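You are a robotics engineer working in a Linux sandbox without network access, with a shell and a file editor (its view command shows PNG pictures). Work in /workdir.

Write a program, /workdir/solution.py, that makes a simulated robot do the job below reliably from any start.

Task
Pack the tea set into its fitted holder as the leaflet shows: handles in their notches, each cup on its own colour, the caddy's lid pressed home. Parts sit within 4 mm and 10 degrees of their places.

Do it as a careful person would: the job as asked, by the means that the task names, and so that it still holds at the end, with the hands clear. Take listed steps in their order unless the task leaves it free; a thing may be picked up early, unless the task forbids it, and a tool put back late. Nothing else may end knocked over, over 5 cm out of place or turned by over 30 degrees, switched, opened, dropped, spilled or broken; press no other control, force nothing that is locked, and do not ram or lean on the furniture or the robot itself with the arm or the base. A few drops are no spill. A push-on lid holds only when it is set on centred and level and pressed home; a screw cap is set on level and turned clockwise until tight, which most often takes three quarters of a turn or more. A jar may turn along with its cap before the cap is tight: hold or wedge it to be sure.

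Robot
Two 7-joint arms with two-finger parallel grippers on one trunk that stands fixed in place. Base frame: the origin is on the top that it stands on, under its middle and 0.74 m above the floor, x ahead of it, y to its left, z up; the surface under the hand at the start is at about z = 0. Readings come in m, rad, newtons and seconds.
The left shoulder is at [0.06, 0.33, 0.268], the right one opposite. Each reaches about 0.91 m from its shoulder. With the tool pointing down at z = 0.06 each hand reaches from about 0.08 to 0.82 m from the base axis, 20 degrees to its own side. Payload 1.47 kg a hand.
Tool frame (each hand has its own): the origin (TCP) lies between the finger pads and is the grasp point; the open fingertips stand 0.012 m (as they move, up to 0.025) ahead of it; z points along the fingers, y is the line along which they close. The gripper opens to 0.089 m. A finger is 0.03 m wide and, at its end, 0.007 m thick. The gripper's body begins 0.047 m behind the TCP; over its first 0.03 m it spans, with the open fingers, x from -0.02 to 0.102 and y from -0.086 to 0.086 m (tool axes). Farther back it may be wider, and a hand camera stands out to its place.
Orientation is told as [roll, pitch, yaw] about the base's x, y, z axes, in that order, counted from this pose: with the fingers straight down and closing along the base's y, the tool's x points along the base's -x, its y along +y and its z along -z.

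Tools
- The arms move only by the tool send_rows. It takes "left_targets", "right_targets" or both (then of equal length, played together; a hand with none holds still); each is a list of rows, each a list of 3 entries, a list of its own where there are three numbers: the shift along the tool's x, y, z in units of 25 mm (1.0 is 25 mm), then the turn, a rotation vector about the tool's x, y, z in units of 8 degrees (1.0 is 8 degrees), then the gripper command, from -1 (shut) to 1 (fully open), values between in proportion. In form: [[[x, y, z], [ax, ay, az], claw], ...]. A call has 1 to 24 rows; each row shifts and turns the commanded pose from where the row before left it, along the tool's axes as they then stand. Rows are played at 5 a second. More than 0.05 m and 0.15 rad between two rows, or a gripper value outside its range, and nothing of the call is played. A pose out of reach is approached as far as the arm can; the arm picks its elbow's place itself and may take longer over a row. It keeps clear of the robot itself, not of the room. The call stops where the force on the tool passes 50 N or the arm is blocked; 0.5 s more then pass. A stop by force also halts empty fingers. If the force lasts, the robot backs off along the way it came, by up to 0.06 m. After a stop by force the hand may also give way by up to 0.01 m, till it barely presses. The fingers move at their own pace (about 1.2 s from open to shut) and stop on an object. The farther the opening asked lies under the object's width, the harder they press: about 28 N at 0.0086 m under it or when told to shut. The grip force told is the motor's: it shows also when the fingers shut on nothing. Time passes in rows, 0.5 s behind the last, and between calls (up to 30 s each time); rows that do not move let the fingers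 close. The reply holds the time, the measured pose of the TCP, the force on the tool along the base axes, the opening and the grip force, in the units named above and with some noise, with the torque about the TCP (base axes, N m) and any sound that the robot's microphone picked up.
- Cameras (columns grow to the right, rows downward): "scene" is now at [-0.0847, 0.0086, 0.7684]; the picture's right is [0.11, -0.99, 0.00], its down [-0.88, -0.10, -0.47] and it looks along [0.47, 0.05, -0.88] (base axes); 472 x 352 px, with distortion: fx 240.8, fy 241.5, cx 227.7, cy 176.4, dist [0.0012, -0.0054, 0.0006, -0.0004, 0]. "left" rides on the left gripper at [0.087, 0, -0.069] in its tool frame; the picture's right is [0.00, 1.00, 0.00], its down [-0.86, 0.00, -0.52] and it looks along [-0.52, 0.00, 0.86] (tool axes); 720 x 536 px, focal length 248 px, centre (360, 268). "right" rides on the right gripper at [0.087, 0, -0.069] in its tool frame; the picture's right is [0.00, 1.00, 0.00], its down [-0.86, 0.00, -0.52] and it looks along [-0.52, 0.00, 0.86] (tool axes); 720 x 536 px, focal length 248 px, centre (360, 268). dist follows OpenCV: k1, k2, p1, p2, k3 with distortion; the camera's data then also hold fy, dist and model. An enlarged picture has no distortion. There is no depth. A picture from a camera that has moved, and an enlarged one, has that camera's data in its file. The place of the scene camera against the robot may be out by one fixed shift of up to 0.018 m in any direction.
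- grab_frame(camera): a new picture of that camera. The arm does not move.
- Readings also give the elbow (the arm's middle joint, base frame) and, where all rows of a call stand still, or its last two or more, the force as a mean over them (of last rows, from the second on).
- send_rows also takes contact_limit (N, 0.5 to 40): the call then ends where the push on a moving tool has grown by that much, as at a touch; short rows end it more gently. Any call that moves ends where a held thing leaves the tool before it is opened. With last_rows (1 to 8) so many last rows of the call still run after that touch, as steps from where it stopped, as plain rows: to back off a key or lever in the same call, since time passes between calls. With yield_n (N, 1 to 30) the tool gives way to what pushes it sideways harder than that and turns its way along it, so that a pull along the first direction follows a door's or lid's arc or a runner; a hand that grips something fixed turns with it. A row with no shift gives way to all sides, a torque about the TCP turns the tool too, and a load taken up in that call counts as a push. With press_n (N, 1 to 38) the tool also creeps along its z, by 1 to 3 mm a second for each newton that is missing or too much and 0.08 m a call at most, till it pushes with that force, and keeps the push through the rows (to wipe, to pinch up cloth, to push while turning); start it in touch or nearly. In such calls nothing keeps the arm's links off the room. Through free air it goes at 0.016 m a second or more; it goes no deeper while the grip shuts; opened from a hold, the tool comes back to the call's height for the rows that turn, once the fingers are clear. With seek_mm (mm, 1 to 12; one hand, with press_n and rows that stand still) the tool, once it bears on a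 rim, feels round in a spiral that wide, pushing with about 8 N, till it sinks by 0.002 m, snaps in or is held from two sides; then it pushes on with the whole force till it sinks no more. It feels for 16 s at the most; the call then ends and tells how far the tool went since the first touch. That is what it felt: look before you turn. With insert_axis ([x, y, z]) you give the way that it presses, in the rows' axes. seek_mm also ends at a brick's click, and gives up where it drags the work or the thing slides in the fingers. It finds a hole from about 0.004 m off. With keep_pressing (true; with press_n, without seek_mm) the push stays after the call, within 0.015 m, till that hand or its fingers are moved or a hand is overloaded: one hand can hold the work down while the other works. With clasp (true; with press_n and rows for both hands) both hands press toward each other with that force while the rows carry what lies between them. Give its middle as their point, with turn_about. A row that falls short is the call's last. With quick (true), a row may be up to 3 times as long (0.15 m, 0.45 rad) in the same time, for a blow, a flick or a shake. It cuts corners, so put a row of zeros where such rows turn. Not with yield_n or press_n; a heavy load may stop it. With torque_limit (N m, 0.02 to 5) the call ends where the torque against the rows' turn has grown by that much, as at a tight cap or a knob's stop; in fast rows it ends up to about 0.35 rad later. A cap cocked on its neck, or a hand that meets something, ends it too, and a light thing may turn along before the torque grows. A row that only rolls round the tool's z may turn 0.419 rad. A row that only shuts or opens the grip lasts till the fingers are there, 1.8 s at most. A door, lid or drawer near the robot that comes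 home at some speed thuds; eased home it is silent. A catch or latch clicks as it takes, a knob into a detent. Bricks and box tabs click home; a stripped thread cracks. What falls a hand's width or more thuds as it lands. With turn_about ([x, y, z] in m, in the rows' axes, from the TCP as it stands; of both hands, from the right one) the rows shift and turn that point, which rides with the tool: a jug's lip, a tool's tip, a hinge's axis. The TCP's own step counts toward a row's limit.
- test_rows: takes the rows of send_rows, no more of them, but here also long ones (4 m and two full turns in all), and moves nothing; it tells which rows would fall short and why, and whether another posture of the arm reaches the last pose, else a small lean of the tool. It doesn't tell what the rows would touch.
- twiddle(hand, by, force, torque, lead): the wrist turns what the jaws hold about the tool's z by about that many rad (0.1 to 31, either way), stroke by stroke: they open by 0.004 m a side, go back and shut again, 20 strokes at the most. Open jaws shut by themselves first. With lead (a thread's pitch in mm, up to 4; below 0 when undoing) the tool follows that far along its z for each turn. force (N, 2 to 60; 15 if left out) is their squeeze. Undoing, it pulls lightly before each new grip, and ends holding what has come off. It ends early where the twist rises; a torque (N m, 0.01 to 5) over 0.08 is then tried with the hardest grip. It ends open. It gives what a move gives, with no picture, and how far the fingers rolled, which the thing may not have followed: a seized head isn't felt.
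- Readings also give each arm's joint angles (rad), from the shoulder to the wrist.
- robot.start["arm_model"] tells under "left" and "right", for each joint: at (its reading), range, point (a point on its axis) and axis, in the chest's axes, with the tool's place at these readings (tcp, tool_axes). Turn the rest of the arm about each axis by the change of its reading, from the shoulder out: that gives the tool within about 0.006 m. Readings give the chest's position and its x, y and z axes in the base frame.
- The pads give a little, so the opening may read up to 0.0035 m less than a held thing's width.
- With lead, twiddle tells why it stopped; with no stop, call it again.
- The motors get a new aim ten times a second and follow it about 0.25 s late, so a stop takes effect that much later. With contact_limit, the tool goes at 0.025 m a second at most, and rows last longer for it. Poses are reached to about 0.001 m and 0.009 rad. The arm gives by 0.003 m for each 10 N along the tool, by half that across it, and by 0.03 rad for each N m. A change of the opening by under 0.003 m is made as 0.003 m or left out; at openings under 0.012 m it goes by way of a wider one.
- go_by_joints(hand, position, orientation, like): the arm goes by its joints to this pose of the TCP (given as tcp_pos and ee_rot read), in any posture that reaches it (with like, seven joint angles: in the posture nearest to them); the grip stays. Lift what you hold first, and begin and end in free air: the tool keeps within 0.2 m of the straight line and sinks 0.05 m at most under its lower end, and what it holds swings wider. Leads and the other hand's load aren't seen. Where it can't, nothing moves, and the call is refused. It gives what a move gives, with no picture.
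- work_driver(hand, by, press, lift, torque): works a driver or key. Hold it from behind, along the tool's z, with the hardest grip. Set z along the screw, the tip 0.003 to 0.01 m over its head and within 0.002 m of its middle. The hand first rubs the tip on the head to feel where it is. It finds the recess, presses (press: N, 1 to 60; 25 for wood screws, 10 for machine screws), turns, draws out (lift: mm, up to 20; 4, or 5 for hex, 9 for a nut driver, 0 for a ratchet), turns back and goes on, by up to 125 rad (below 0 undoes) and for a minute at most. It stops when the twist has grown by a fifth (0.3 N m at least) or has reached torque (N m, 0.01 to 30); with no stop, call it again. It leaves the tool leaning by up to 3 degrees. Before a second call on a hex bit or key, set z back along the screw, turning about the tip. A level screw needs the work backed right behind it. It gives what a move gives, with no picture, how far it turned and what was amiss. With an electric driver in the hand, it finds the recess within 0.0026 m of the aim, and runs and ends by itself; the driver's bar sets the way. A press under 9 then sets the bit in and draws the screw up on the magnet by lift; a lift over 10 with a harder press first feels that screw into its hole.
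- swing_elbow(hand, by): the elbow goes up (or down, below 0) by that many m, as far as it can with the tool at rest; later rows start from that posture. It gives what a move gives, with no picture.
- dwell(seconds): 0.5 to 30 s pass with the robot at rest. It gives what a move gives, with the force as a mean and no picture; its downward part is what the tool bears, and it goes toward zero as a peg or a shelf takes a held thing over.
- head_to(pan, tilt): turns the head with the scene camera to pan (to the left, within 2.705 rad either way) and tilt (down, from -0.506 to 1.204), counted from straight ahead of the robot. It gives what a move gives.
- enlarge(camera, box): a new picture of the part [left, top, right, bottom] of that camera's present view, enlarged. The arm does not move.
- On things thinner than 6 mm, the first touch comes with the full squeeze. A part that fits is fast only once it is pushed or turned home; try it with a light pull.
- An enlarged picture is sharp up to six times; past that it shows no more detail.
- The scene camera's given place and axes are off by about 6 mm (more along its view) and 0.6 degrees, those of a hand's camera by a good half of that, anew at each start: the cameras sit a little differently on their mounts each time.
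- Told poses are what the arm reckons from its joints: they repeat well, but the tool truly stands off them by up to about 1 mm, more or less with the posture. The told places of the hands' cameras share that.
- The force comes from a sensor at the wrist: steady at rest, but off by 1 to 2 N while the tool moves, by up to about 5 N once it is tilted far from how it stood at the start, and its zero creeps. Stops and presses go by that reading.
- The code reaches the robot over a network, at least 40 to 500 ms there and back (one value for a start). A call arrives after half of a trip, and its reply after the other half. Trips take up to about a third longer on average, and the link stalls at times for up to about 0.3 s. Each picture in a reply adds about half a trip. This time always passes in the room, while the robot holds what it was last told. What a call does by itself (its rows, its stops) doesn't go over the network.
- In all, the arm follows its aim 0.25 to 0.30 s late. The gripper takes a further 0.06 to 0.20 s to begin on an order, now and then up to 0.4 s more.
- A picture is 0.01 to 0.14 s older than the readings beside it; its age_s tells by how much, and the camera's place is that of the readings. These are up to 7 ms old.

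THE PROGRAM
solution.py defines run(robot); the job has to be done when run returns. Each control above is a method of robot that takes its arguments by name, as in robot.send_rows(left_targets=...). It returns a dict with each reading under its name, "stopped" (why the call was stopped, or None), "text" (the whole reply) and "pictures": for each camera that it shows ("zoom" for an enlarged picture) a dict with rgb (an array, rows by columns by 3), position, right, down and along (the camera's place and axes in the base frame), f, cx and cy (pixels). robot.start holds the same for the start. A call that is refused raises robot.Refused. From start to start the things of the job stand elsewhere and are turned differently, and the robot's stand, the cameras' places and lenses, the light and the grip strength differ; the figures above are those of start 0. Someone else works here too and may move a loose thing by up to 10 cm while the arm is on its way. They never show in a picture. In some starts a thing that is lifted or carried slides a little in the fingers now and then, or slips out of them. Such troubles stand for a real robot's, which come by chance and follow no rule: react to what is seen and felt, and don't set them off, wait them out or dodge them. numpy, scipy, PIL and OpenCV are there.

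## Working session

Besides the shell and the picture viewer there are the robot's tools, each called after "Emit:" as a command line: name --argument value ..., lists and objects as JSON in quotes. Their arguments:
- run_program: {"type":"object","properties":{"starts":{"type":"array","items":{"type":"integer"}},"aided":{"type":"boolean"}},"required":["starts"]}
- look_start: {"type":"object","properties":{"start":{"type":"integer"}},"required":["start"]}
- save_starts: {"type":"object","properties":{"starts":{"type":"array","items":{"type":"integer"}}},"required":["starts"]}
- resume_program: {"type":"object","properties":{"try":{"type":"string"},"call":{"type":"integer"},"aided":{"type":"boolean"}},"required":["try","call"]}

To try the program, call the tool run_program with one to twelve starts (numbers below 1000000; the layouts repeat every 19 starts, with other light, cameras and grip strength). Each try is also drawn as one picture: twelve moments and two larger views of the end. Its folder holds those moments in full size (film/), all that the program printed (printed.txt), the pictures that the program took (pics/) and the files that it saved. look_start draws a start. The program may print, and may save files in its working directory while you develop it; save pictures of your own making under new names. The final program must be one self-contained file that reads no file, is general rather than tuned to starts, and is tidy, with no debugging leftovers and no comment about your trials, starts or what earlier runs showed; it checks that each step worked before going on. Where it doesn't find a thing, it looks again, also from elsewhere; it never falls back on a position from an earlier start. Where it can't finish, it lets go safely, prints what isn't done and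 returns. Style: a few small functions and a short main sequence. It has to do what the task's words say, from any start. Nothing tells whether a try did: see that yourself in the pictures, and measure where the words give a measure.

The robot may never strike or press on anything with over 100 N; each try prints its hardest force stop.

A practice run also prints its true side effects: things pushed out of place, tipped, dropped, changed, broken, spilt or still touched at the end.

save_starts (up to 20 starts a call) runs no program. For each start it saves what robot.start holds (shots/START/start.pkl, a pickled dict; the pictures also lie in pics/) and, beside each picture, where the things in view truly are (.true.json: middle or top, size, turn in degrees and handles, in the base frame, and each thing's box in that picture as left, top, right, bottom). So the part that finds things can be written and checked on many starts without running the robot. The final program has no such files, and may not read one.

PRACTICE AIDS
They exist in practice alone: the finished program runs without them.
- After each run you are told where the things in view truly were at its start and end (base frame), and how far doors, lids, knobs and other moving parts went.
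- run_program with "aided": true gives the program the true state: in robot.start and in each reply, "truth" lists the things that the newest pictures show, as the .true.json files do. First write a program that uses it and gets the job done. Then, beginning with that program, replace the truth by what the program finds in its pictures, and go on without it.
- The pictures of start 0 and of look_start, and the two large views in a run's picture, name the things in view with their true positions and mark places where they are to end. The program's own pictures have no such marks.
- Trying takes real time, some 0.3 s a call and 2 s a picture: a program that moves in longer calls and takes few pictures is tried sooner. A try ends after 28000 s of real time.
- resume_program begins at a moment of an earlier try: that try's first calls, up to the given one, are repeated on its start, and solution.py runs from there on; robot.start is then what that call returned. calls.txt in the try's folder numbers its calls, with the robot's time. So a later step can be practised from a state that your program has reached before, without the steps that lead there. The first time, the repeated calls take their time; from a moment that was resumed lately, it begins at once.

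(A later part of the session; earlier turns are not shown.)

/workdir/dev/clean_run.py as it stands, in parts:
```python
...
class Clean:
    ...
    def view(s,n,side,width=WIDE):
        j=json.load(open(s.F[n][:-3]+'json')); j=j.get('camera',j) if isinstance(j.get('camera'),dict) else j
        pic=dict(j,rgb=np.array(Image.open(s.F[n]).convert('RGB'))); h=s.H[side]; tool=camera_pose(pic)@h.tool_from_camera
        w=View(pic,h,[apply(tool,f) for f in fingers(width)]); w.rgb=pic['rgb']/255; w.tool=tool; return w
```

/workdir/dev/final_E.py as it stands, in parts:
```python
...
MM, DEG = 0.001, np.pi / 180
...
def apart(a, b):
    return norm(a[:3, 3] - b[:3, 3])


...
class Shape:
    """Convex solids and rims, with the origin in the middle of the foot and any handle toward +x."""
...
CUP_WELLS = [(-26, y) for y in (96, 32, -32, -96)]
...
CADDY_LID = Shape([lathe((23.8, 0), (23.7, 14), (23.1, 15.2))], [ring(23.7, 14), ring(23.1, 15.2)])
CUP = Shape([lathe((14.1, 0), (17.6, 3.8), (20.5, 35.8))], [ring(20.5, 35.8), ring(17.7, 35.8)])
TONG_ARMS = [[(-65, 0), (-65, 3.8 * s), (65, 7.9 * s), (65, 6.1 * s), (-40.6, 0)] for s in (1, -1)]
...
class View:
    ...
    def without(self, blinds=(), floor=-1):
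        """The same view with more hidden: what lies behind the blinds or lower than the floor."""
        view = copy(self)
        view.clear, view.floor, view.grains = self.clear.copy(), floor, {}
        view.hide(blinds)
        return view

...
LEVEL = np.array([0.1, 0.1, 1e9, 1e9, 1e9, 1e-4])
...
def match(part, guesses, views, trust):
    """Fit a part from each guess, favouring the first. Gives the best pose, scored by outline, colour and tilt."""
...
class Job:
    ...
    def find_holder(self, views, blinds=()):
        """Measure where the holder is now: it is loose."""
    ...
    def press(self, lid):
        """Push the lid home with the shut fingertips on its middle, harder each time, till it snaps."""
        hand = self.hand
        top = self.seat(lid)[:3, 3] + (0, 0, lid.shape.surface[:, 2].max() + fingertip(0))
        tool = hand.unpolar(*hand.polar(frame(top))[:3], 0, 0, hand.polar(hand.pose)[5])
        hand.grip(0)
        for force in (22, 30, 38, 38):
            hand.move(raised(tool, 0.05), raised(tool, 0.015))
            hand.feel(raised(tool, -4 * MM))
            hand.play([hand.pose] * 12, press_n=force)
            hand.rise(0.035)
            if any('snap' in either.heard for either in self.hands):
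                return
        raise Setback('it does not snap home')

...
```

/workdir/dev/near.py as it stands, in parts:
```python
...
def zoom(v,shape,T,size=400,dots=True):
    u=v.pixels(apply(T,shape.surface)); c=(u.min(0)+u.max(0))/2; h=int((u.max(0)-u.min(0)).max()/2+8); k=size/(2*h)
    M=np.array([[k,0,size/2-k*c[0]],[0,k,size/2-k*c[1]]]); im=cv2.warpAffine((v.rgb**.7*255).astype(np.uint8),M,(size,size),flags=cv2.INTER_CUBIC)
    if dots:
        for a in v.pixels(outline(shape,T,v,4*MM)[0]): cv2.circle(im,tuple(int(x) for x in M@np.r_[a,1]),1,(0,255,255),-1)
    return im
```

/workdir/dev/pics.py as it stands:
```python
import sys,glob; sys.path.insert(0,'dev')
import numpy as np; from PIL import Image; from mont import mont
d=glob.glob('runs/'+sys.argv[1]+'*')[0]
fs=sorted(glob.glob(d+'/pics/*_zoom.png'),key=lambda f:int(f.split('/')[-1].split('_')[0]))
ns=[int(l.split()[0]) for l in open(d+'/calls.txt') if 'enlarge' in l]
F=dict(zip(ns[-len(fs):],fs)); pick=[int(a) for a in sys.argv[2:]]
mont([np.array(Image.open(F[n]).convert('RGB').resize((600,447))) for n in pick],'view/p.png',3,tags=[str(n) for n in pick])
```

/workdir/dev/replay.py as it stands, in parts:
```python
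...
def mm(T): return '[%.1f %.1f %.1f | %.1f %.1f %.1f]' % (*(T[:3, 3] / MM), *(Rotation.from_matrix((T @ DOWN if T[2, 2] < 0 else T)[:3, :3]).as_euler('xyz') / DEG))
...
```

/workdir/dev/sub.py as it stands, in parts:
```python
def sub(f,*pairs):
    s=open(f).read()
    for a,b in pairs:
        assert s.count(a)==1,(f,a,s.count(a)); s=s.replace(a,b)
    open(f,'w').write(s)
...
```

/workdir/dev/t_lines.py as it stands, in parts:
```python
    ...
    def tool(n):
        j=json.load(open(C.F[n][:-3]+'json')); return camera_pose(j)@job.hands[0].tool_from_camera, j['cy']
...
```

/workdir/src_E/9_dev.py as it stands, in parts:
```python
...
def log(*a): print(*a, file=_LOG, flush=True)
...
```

View /workdir/view/ends.png

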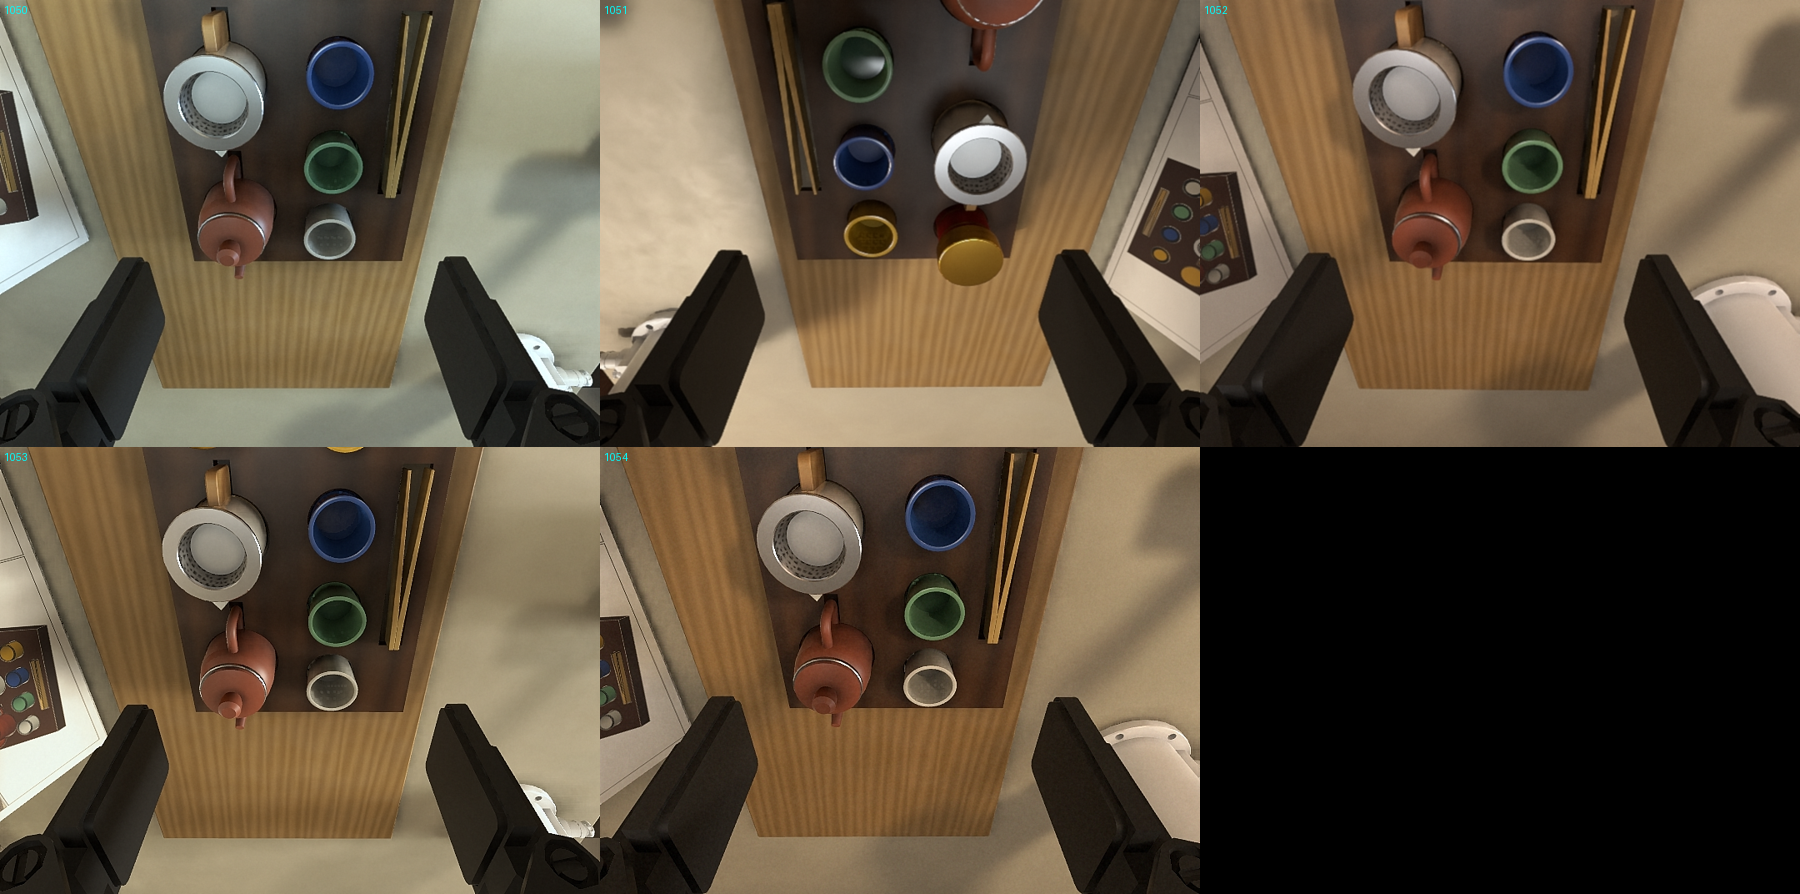

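```bash
cd /workdir && grep enlarge runs/046_start1052/calls.txt | awk '$1>160{printf "%s ",$1}'; python dev/pics.py 046_start1052 177 311 314 341 343 358 368 437 456
```

```text
165 170 172 177 190 197 199 201 205 210 213 215 220 225 234 239 241 246 250 255 257 262 272 277 279 284 292 297 299 304 312 315 322 324 326 336 341 343 348 353 358 370 373 380 382 385 387 390 393 399 401 404 406 409 412 419 421 423 431 436 438 443 455 458 Traceback (most recent call last):
  File "/workdir/dev/pics.py", line 7, in <module>
    mont([np.array(Image.open(F[n]).convert('RGB').resize((600,447))) for n in pick],'view/p.png',3,tags=[str(n) for n in pick])
                              ~^^^
KeyError: 311
```

```bash
cd /workdir && python dev/pics.py 046_start1052 177 312 315 341 358 370 373 436 455 && cat > /tmp/t.py <<'EOF'
import sys; sys.path.insert(0,'dev')
from clean_run import *
C=Clean('046_start1052'); job=C.job; H0=job.holder
for c,w in zip(job.parts[7:11],CUP_WELLS): c.well=w
for q in job.parts: q.pose,q.packed=inv(job.holder)@job.seat(q),True
print('holder',mm(job.holder))
for ns,side in (((312,315),'right'),((370,373),'right'),((455,458),'right')):
    vs=[C.view(n,side) for n in ns]; job.find_holder(vs); print(ns,'holder',mm(job.holder))
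    for p in job.parts:
        if all(o.base is not p for o in job.parts):
            seat=job.seat(p); pose,s=match(p,[seat],[v.without(floor=seat[2,3]+p.sunk*MM) for v in vs],LEVEL)
            print('   ',p.name,mm(inv(seat)@pose),'%.2f'%s)
EOF
python /tmp/t.py
```

```text
holder [320.2 79.6 34.0 | 0.0 -0.0 -0.1]
(312, 315) holder [319.7 79.2 34.3 | 0.0 -0.0 0.1]
    sieve [0.5 -0.0 0.0 | -0.0 -0.0 0.0] 0.77
    teapot lid [1.0 0.6 0.0 | 0.0 -0.0 0.0] 0.59
    caddy lid [-0.3 3.4 -0.0 | 0.0 0.0 0.0] 0.66
    white cup [-0.4 -0.2 0.0 | -0.0 0.0 0.0] 0.83
    green cup [0.1 0.0 0.0 | -0.0 0.0 0.0] 0.85
    blue cup [-0.5 -0.2 -0.0 | 0.0 0.0 -0.0] 0.83
    yellow cup [0.5 -0.5 0.0 | -0.0 -0.0 -0.0] 0.76
    tongs [-0.0 0.4 0.0 | 0.0 -0.0 -0.2] 0.79
(370, 373) holder [319.8 79.1 34.5 | 0.0 -0.0 0.1]
    sieve [0.4 0.0 0.0 | -0.0 -0.0 0.0] 0.77
    teapot lid [1.0 0.6 0.0 | 0.0 -0.0 0.0] 0.60
    caddy lid [0.5 3.1 -0.0 | 0.0 0.0 0.0] 0.66
    white cup [-0.6 -0.2 0.0 | -0.0 0.0 0.0] 0.84
    green cup [0.1 0.0 0.0 | -0.0 0.0 0.0] 0.85
    blue cup [-0.6 -0.2 0.0 | 0.0 0.0 0.0] 0.84
    yellow cup [0.5 -0.6 0.0 | -0.0 -0.0 -0.0] 0.74
    tongs [-0.1 0.5 0.0 | 0.0 -0.0 -0.2] 0.79
(455, 458) holder [319.6 79.5 34.1 | 0.0 -0.0 0.1]
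    sieve [0.6 -0.1 0.0 | -0.0 -0.0 0.0] 0.77
    teapot lid [1.1 0.5 0.0 | 0.0 -0.0 0.0] 0.58
    caddy lid [-0.9 3.1 -0.0 | 0.0 0.0 -0.0] 0.66
    white cup [-0.3 -0.2 0.0 | -0.0 0.0 0.0] 0.83
    green cup [0.2 0.0 0.0 | -0.0 0.0 0.0] 0.85
    blue cup [-0.3 -0.1 -0.0 | 0.0 0.0 0.0] 0.84
    yellow cup [0.7 -0.6 0.0 | -0.0 -0.0 -0.0] 0.82
    tongs [0.1 0.4 0.0 | 0.0 -0.0 -0.2] 0.80
```

View /workdir/view/p.png

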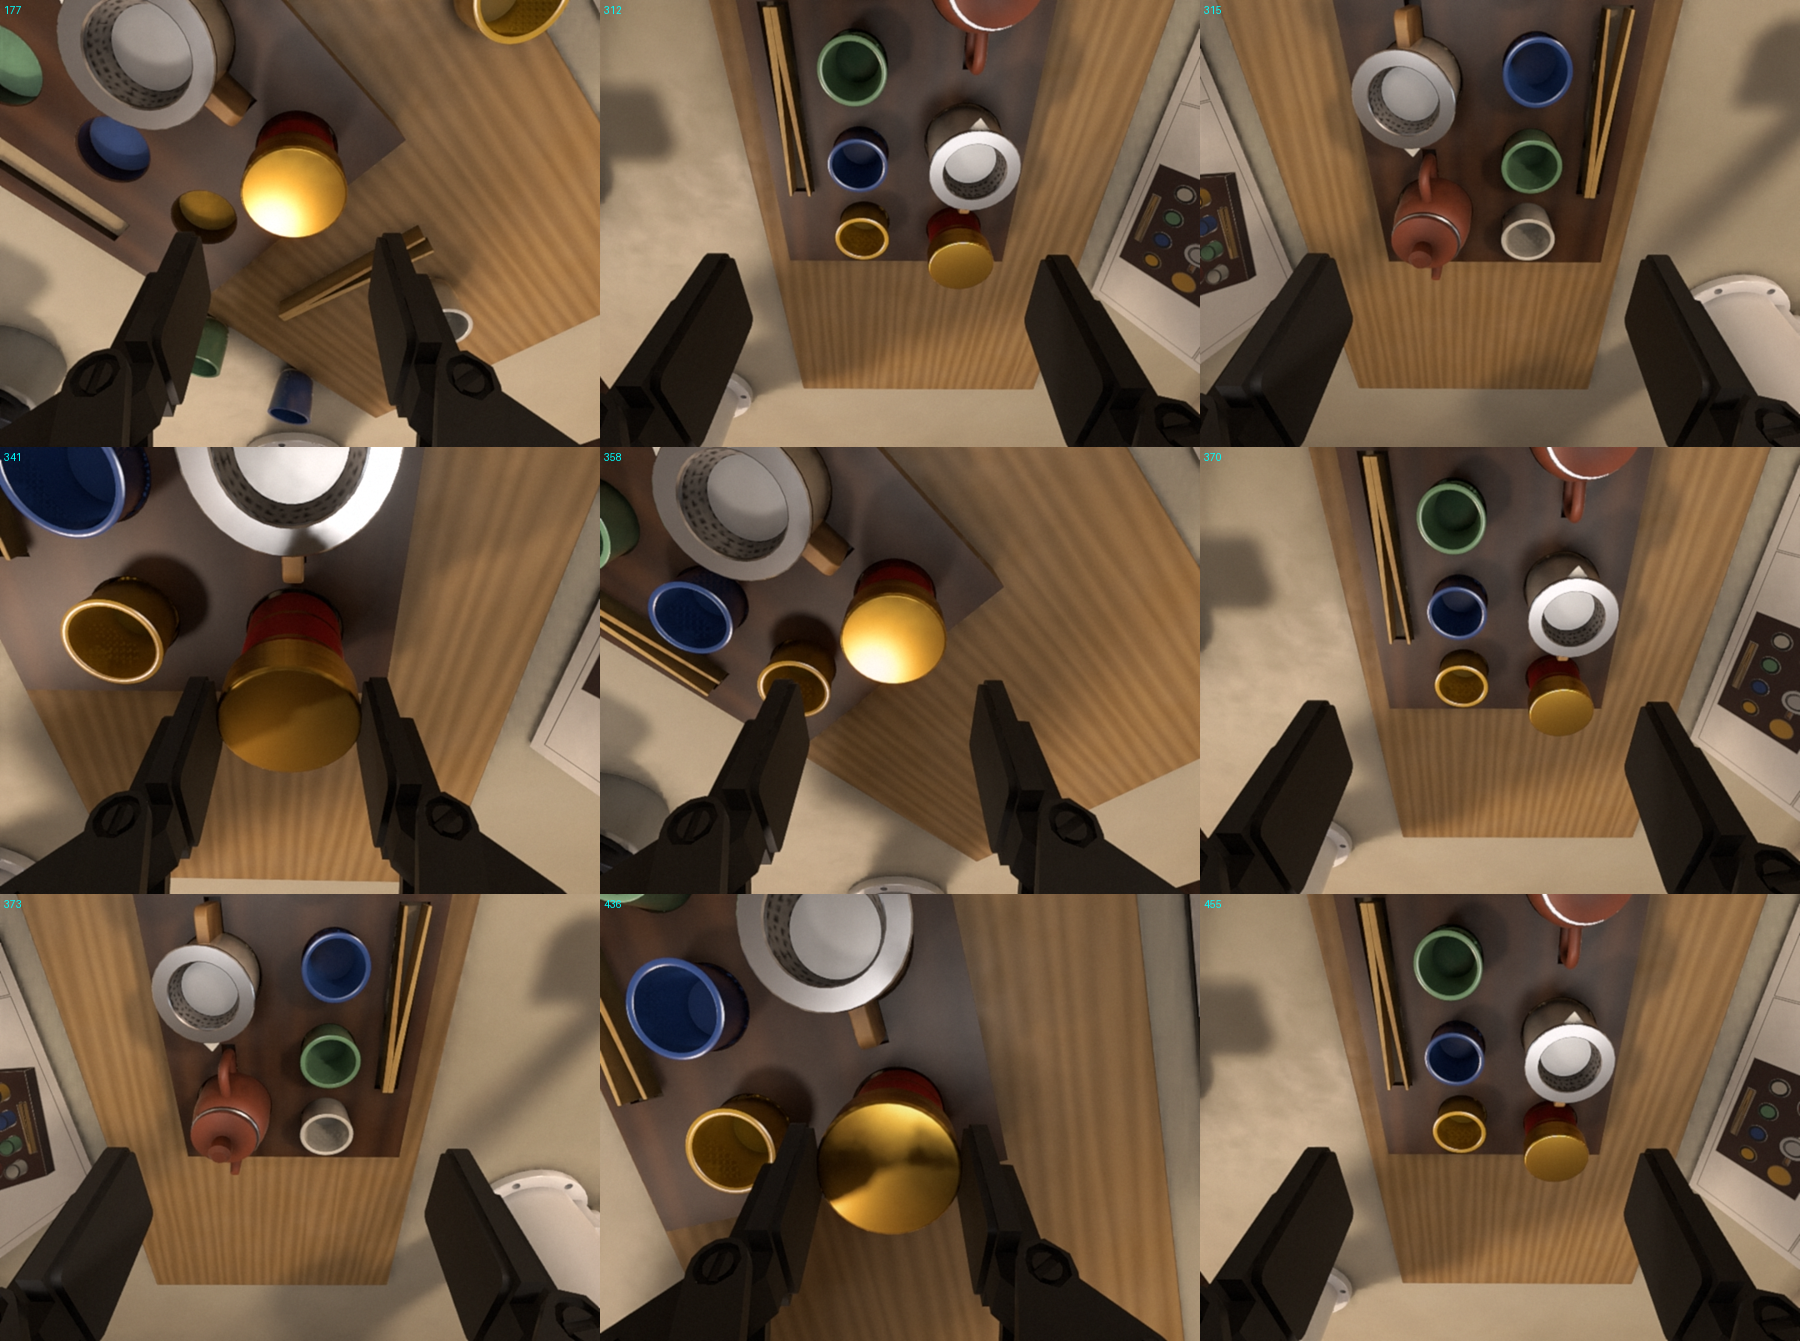

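```bash
cd /workdir && cat > dev/t_inspect.py <<'EOF'
"""Offsets and scores of the last inspection, over the runs that still have pictures."""
import sys; sys.path.insert(0,'dev')
from clean_run import *
runs=[d.split('/')[1] for d in sorted(glob.glob('runs/03[5789]_*')+glob.glob('runs/04*_*')) if len(glob.glob(d+'/pics/*zoom.png'))>60]
for run in runs[int(sys.argv[1])::2]:
    C=Clean(run); job=C.job; lid=C.P['caddy lid']
    for c,w in zip(job.parts[7:11],CUP_WELLS): c.well=w
    for q in job.parts: q.pose,q.packed=inv(job.holder)@job.seat(q),True
    v=C.view(C.ns[-1],'right'); side='right' if v.tool[1,0]<0 else 'left'
    vs=[C.view(n,side) for n in C.ns[-2:]]; job.find_holder(vs); out=[]
    def meas(p):
        seat=job.seat(p); pose,s=match(p,[seat],[v.without(floor=seat[2,3]+p.sunk*MM) for v in vs],LEVEL); return '%.1f/%.2f'%(apart(pose,seat)/MM,s)
    out=[p.name[:3]+' '+meas(p) for p in job.parts if all(o.base is not p for o in job.parts)]
    lid.sunk=11.2; print(run[-4:],side[0],' '.join(out),'| pressed lid',meas(lid),flush=True)
EOF
(OMP_NUM_THREADS=1 python dev/t_inspect.py 0 > /tmp/i0.txt 2>&1 & OMP_NUM_THREADS=1 python dev/t_inspect.py 1 > /tmp/i1.txt 2>&1; wait); sort /tmp/i?.txt
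```

```text
1020 r sie 1.1/0.76 tea 0.8/0.61 cad 2.8/0.69 whi 0.7/0.80 gre 0.3/0.82 blu 1.0/0.82 yel 0.4/0.83 ton 0.6/0.77 | pressed lid 1.0/0.70
1021 r sie 1.2/0.73 tea 1.1/0.59 cad 3.3/0.67 whi 0.5/0.77 gre 0.6/0.79 blu 0.9/0.80 yel 0.5/0.81 ton 0.8/0.75 | pressed lid 1.6/0.67
1022 r sie 0.9/0.77 tea 0.2/0.51 cad 2.8/0.71 whi 0.1/0.81 gre 0.7/0.84 blu 0.1/0.83 yel 0.5/0.82 ton 0.7/0.76 | pressed lid 1.5/0.71
1023 l sie 1.2/0.78 tea 0.4/0.58 cad 2.9/0.68 whi 1.0/0.83 gre 0.3/0.85 blu 0.1/0.83 yel 1.0/0.77 ton 0.4/0.79 | pressed lid 1.4/0.69
1024 r sie 1.6/0.77 tea 0.9/0.53 cad 3.9/0.68 whi 1.2/0.82 gre 1.1/0.83 blu 0.6/0.83 yel 0.6/0.82 ton 0.2/0.78 | pressed lid 2.1/0.68
1025 r sie 1.0/0.76 tea 0.3/0.54 cad 3.2/0.70 whi 0.8/0.79 gre 1.1/0.82 blu 0.4/0.82 yel 0.1/0.81 ton 0.8/0.76 | pressed lid 1.5/0.71
1026 r sie 0.1/0.76 tea 0.8/0.60 cad 2.8/0.69 whi 0.6/0.83 gre 0.1/0.85 blu 0.6/0.84 yel 0.4/0.81 ton 0.3/0.77 | pressed lid 0.9/0.70
1027 r sie 0.3/0.75 tea 0.3/0.56 cad 2.4/0.70 whi 0.5/0.81 gre 0.8/0.84 blu 0.3/0.83 yel 0.5/0.81 ton 0.4/0.76 | pressed lid 0.4/0.71
1028 l sie 1.4/0.76 tea 0.7/0.59 cad 3.6/0.68 whi 1.6/0.82 gre 0.4/0.85 blu 0.6/0.82 yel 0.6/0.81 ton 0.9/0.77 | pressed lid 1.8/0.68
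1029 l sie 0.3/0.77 tea 0.8/0.59 cad 2.9/0.67 whi 0.9/0.82 gre 0.7/0.84 blu 1.1/0.83 yel 0.2/0.82 ton 1.0/0.77 | pressed lid 1.2/0.67
1030 r sie 0.5/0.77 tea 0.6/0.50 cad 3.0/0.70 whi 0.6/0.81 gre 0.4/0.83 blu 0.7/0.83 yel 1.2/0.68 ton 0.4/0.74 | pressed lid 1.4/0.71
1031 r sie 1.0/0.76 tea 0.9/0.58 cad 3.6/0.67 whi 0.4/0.80 gre 0.8/0.80 blu 0.3/0.80 yel 0.6/0.82 ton 0.3/0.75 | pressed lid 1.8/0.67
1032 r sie 1.2/0.77 tea 0.8/0.53 cad 2.0/0.69 whi 1.0/0.81 gre 0.8/0.82 blu 0.4/0.81 yel 1.0/0.82 ton 0.9/0.76 | pressed lid 0.7/0.69
1033 r sie 0.4/0.75 tea 1.1/0.58 cad 3.4/0.64 whi 1.4/0.82 gre 0.4/0.85 blu 0.3/0.84 yel 0.9/0.84 ton 0.2/0.76 | pressed lid 1.6/0.66
1034 r sie 0.9/0.75 tea 0.6/0.55 cad 3.1/0.69 whi 0.6/0.77 gre 1.4/0.81 blu 0.7/0.81 yel 0.4/0.82 ton 0.5/0.76 | pressed lid 1.4/0.69
1035 r sie 1.6/0.75 tea 0.0/0.61 cad 3.3/0.68 whi 0.6/0.83 gre 0.8/0.86 blu 0.6/0.85 yel 0.6/0.79 ton 0.6/0.77 | pressed lid 1.9/0.68
1036 l sie 0.7/0.77 tea 1.0/0.55 cad 2.9/0.70 whi 0.4/0.81 gre 0.5/0.82 blu 0.7/0.83 yel 0.4/0.79 ton 0.8/0.75 | pressed lid 1.1/0.70
1037 l sie 2.7/0.75 tea 0.3/0.63 cad 2.6/0.67 whi 0.3/0.82 gre 0.5/0.83 blu 0.4/0.83 yel 0.2/0.82 ton 1.2/0.78 | pressed lid 0.7/0.68
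1038 r sie 0.4/0.74 tea 0.7/0.61 cad 2.1/0.65 whi 0.9/0.82 gre 0.4/0.82 blu 0.2/0.83 yel 0.3/0.75 ton 0.4/0.77 | pressed lid 0.7/0.65
1039 r sie 1.2/0.76 tea 0.9/0.58 cad 3.6/0.70 whi 1.5/0.81 gre 0.9/0.84 blu 1.0/0.82 yel 0.8/0.81 ton 0.3/0.75 | pressed lid 2.0/0.71
1040 r sie 0.9/0.77 tea 0.2/0.49 cad 1.8/0.71 whi 1.0/0.80 gre 0.5/0.82 blu 0.7/0.78 yel 0.1/0.81 ton 1.1/0.76 | pressed lid 1.4/0.71
1041 r sie 0.4/0.75 tea 0.9/0.55 cad 2.8/0.71 whi 0.4/0.82 gre 0.4/0.83 blu 0.5/0.84 yel 0.7/0.83 ton 2.0/0.78 | pressed lid 1.2/0.71
1042 l sie 0.6/0.77 tea 0.3/0.58 cad 3.5/0.67 whi 0.9/0.82 gre 0.5/0.84 blu 0.7/0.81 yel 0.6/0.80 ton 0.5/0.76 | pressed lid 1.8/0.67
1043 r sie 1.1/0.75 tea 0.6/0.57 cad 1.7/0.68 whi 0.9/0.83 gre 0.0/0.83 blu 0.7/0.83 yel 0.5/0.81 ton 0.5/0.77 | pressed lid 1.0/0.68
1044 r sie 0.7/0.76 tea 0.6/0.57 cad 3.8/0.70 whi 0.4/0.80 gre 0.6/0.81 blu 0.2/0.82 yel 1.4/0.82 ton 0.3/0.76 | pressed lid 2.0/0.70
1045 r sie 0.9/0.77 tea 0.5/0.60 cad 3.3/0.68 whi 0.3/0.81 gre 1.0/0.84 blu 0.8/0.83 yel 1.0/0.82 ton 0.6/0.77 | pressed lid 1.7/0.69
1046 r sie 0.4/0.75 tea 0.9/0.52 cad 3.5/0.70 whi 1.3/0.80 gre 0.4/0.83 blu 0.3/0.82 yel 0.1/0.82 ton 0.6/0.75 | pressed lid 1.7/0.71
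1047 l sie 1.0/0.74 tea 0.7/0.55 cad 3.6/0.68 whi 0.5/0.83 gre 0.6/0.84 blu 0.8/0.83 yel 0.2/0.82 ton 0.9/0.77 | pressed lid 1.9/0.68
1048 l sie 0.4/0.77 tea 0.5/0.49 cad 2.5/0.68 whi 0.8/0.83 gre 1.0/0.84 blu 1.0/0.82 yel 1.0/0.80 ton 1.4/0.76 | pressed lid 1.1/0.67
1049 r sie 0.4/0.74 tea 0.1/0.58 cad 3.2/0.62 whi 1.0/0.83 gre 0.6/0.84 blu 0.6/0.84 yel 0.6/0.75 ton 0.2/0.75 | pressed lid 1.5/0.70
1050 r sie 0.5/0.76 tea 0.3/0.54 cad 3.3/0.71 whi 1.1/0.82 gre 0.8/0.82 blu 0.2/0.83 yel 1.2/0.83 ton 1.0/0.74 | pressed lid 1.8/0.71
1051 l sie 1.3/0.79 tea 0.5/0.53 cad 3.3/0.71 whi 1.4/0.81 gre 0.6/0.80 blu 0.9/0.81 yel 0.4/0.81 ton 0.6/0.75 | pressed lid 1.7/0.71
1052 r sie 0.6/0.77 tea 1.2/0.58 cad 3.2/0.66 whi 0.4/0.83 gre 0.2/0.85 blu 0.3/0.84 yel 0.9/0.82 ton 0.4/0.80 | pressed lid 1.3/0.66
1053 r sie 1.8/0.73 tea 0.6/0.52 cad 3.7/0.61 whi 1.3/0.80 gre 1.1/0.79 blu 0.3/0.80 yel 0.7/0.83 ton 0.6/0.76 | pressed lid 1.9/0.70
1054 r sie 1.2/0.75 tea 0.3/0.60 cad 2.8/0.65 whi 1.2/0.80 gre 1.4/0.83 blu 0.2/0.83 yel 0.3/0.84 ton 0.4/0.78 | pressed lid 1.0/0.65
```

```bash
cd /workdir && python - <<'EOF'
import sys; sys.path.insert(0,'dev')
from sub import *
sub('src/5_job.py',("""either.heard for either in self.hands):
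""","""either.heard for either in self.hands):
                lid.sunk = PRESSED_HOME
"""))
sub('src/2_shapes.py',("""CUP = Shape(""","""PRESSED_HOME = 11.2     # how far the caddy's lid reaches down over it once it has snapped on
CUP = Shape("""))
import glob,re,numpy as np,collections
for key,pat in (('check',r'check (.*?) \[(.*?)\] (\S+)'),('close',r'close (.*?) \[.*?moved \[(.*?)\] (\S+)'),('held',r'held (.*?) \[.*?slid \[(.*?)\] (\S+)')):
    D=collections.defaultdict(list)
    for f in sorted(glob.glob('runs/02*/log.txt')+glob.glob('runs/035*/log.txt')):
        for l in open(f):
            m=re.match(pat,l)
            if m: D['cup' if 'cup' in m[1] else m[1]].append([float(x) for x in m[2].replace('|',' ').split()]+[float(m[3])])
    print(key)
    for k,v in D.items():
        a=np.array(v); print('  %-11s n=%3d'%(k,len(a)),'off p50 %.1f p80 %.1f p95 %.1f'%tuple(np.percentile(np.linalg.norm(a[:,:3],axis=1),[50,80,95])),' score p50 %.2f p20 %.2f p5 %.2f'%tuple(np.percentile(a[:,6],[50,20,5])))
s=[float(l.split()[-1]) for f in glob.glob('runs/02*/log.txt')+glob.glob('runs/035*/log.txt') for l in open(f) if l.startswith('refit')]; print('refit',np.percentile(s,[0,1,5,50]))
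EOF
./build.sh; cp dev/final_E.py solution.py; diff dev/final.py dev/final_E.py
```

```text
check
  teapot      n= 31 off p50 0.7 p80 1.0 p95 1.2  score p50 0.65 p20 0.64 p5 0.57
  pitcher     n= 30 off p50 0.7 p80 0.9 p95 1.0  score p50 0.72 p20 0.69 p5 0.65
  infuser     n= 29 off p50 0.6 p80 1.0 p95 1.3  score p50 0.70 p20 0.68 p5 0.64
  sieve       n= 60 off p50 0.6 p80 1.1 p95 1.5  score p50 0.71 p20 0.65 p5 0.60
  teapot lid  n= 58 off p50 0.6 p80 0.8 p95 1.0  score p50 0.58 p20 0.54 p5 0.52
  caddy       n= 31 off p50 1.0 p80 1.4 p95 1.4  score p50 0.75 p20 0.73 p5 0.72
  caddy lid   n= 63 off p50 1.6 p80 2.6 p95 3.2  score p50 0.70 p20 0.67 p5 0.64
  cup         n=249 off p50 0.6 p80 0.9 p95 1.2  score p50 0.81 p20 0.77 p5 0.73
  tongs       n= 62 off p50 0.6 p80 0.9 p95 1.8  score p50 0.78 p20 0.76 p5 0.74
close
  teapot      n= 43 off p50 0.5 p80 0.9 p95 1.5  score p50 0.49 p20 0.46 p5 0.40
  pitcher     n= 38 off p50 0.6 p80 1.0 p95 1.4  score p50 0.65 p20 0.58 p5 0.55
  infuser     n= 43 off p50 1.0 p80 1.9 p95 3.6  score p50 0.65 p20 0.56 p5 0.16
  sieve       n= 35 off p50 0.6 p80 0.9 p95 1.4  score p50 0.58 p20 0.50 p5 0.48
  teapot lid  n= 34 off p50 0.4 p80 0.9 p95 1.4  score p50 0.48 p20 0.44 p5 0.42
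  caddy       n= 42 off p50 0.5 p80 1.1 p95 2.4  score p50 0.71 p20 0.67 p5 0.04
  caddy lid   n= 36 off p50 0.8 p80 1.3 p95 1.7  score p50 0.71 p20 0.68 p5 0.62
  cup         n=156 off p50 0.6 p80 1.2 p95 2.4  score p50 0.70 p20 0.61 p5 0.45
  tongs       n= 39 off p50 0.9 p80 2.3 p95 6.7  score p50 0.74 p20 0.69 p5 0.57
held
  teapot      n= 75 off p50 0.4 p80 0.6 p95 1.0  score p50 0.55 p20 0.47 p5 0.43
  pitcher     n= 89 off p50 0.3 p80 0.8 p95 3.3  score p50 0.54 p20 0.44 p5 0.40
  infuser     n= 68 off p50 0.4 p80 0.7 p95 1.4  score p50 0.61 p20 0.58 p5 0.53
  sieve       n= 71 off p50 0.3 p80 0.6 p95 1.0  score p50 0.56 p20 0.50 p5 0.46
  teapot lid  n= 68 off p50 0.2 p80 0.5 p95 1.0  score p50 0.47 p20 0.41 p5 0.38
  caddy       n= 76 off p50 0.4 p80 0.8 p95 1.3  score p50 0.71 p20 0.69 p5 0.62
  caddy lid   n= 70 off p50 0.3 p80 0.7 p95 1.1  score p50 0.60 p20 0.53 p5 0.42
  cup         n=312 off p50 0.3 p80 0.5 p95 0.8  score p50 0.61 p20 0.54 p5 0.38
  tongs       n= 68 off p50 0.3 p80 0.6 p95 1.9  score p50 0.66 p20 0.56 p5 0.50
refit [0.31 0.41 0.53 0.64]
1178 dev/final.py
160d159
< PRESSED_HOME = 11.2     # how far the caddy's lid reaches down over it once it has snapped on
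1131d1129
<                 lid.sunk = PRESSED_HOME
```

```bash
cd /workdir && grep enlarge runs/046_start1054/calls.txt | awk '$1>260{printf "%s ",$1}'; python dev/pics.py 046_start1054 270 279 281 291 338 345 350 367 373
```

```text
261 265 270 279 281 283 291 298 300 303 305 308 311 317 319 322 324 327 330 336 338 340 345 350 365 367 369 373 378 381 386 395 400 403 408 411 414 
```

View /workdir/view/p.png

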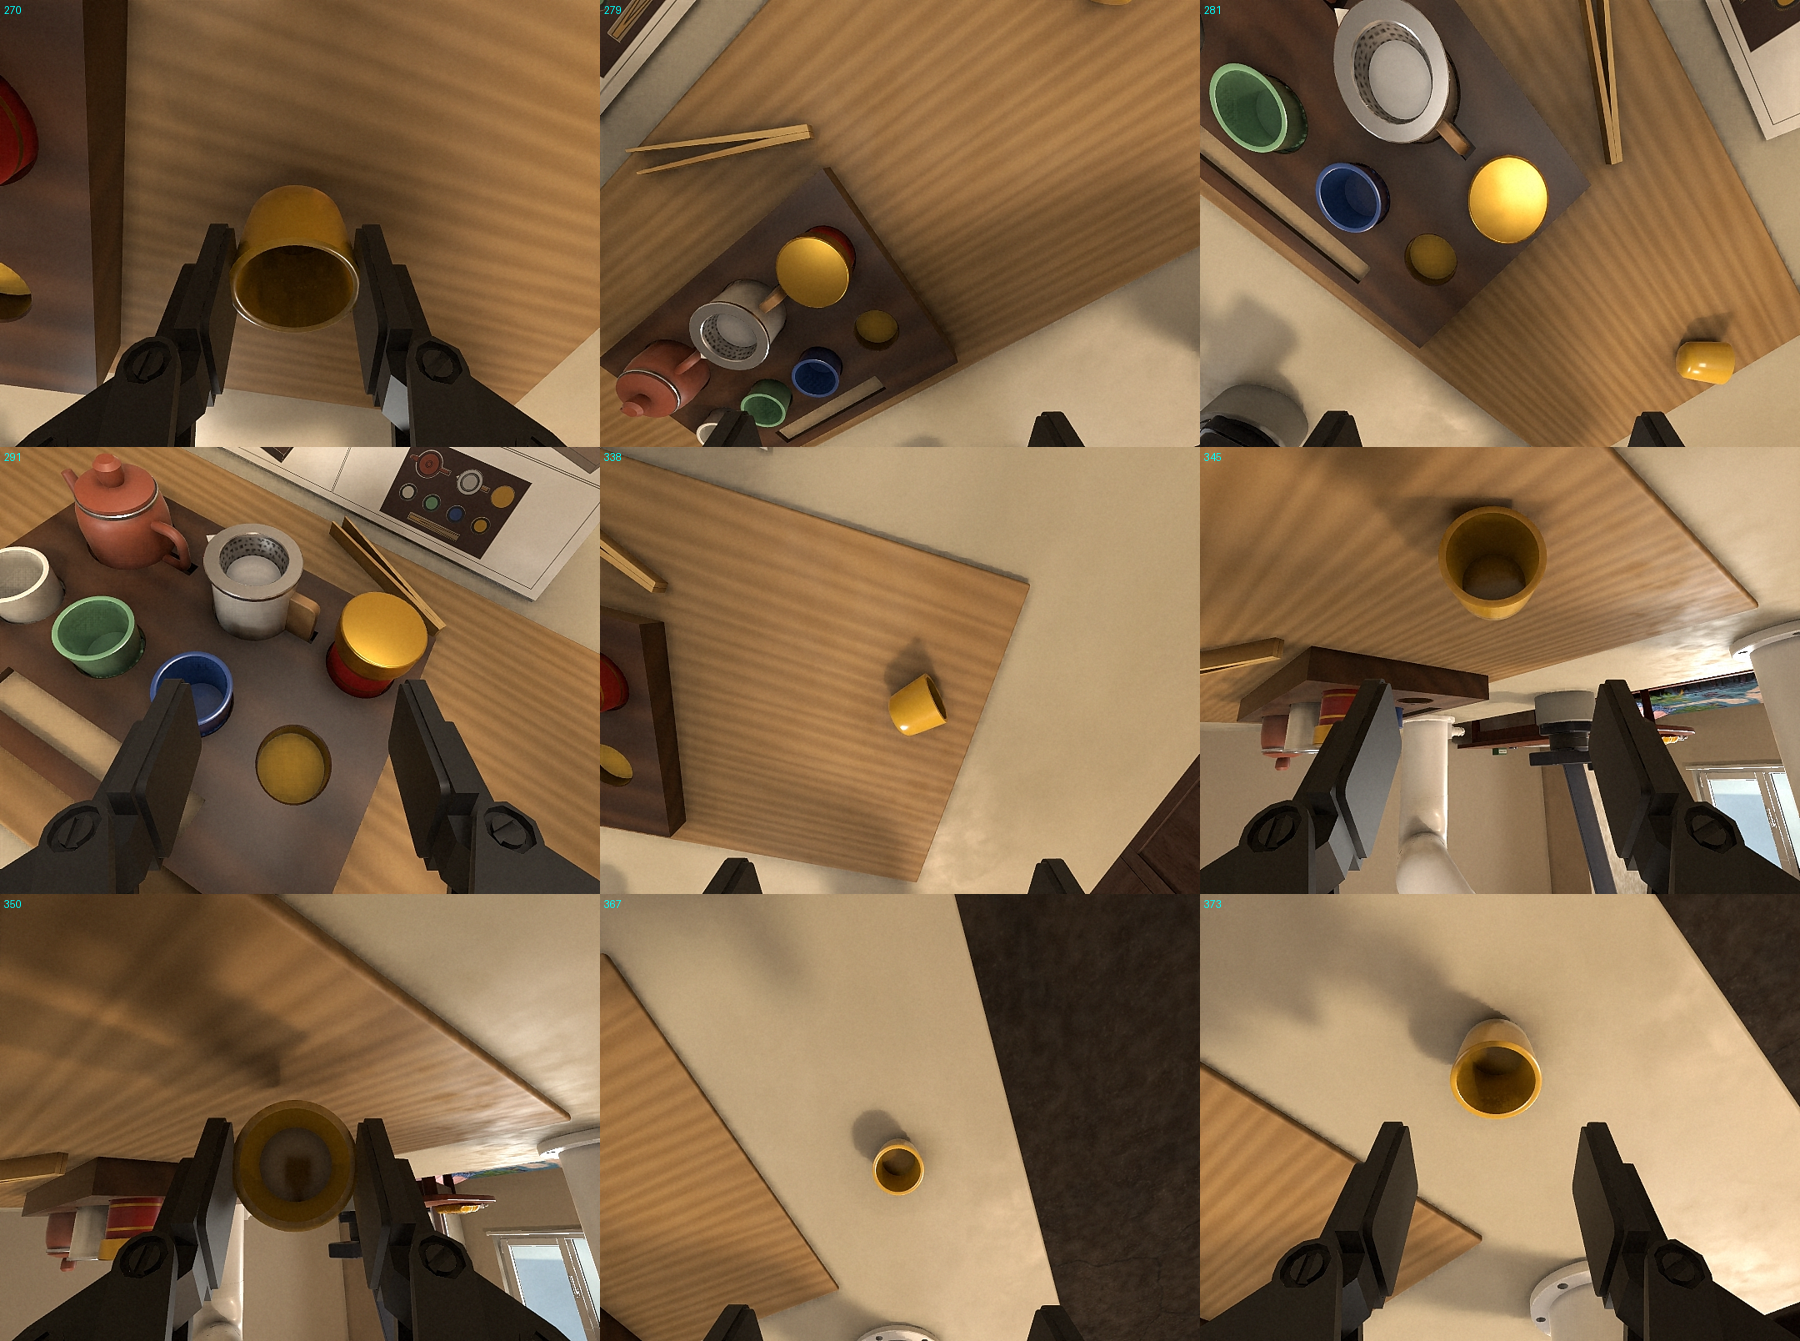

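```bash
cd /workdir && cp dev/final.py dev/final_F.py && cp -r src src_F && cp dev/final.py solution.py && md5sum solution.py; awk 'length>120' solution.py | wc -l; grep -n "log(\|open(\|#D\|pickle" solution.py
```

```text
9f91c8b9d091b50c1f5cfae5cb1bd5fa  solution.py
0
243:        logs = np.log(cv2.GaussianBlur(rgb, (0, 0), 1.5) + 0.02)
811:    def in_the_open(self, spots):
904:            spots = self.in_the_open(spots[~self.on_holder(spots, 0.01)])
938:        found = [(pose, score) for pose, score in sightings(part, views, self.in_the_open(spots))
```

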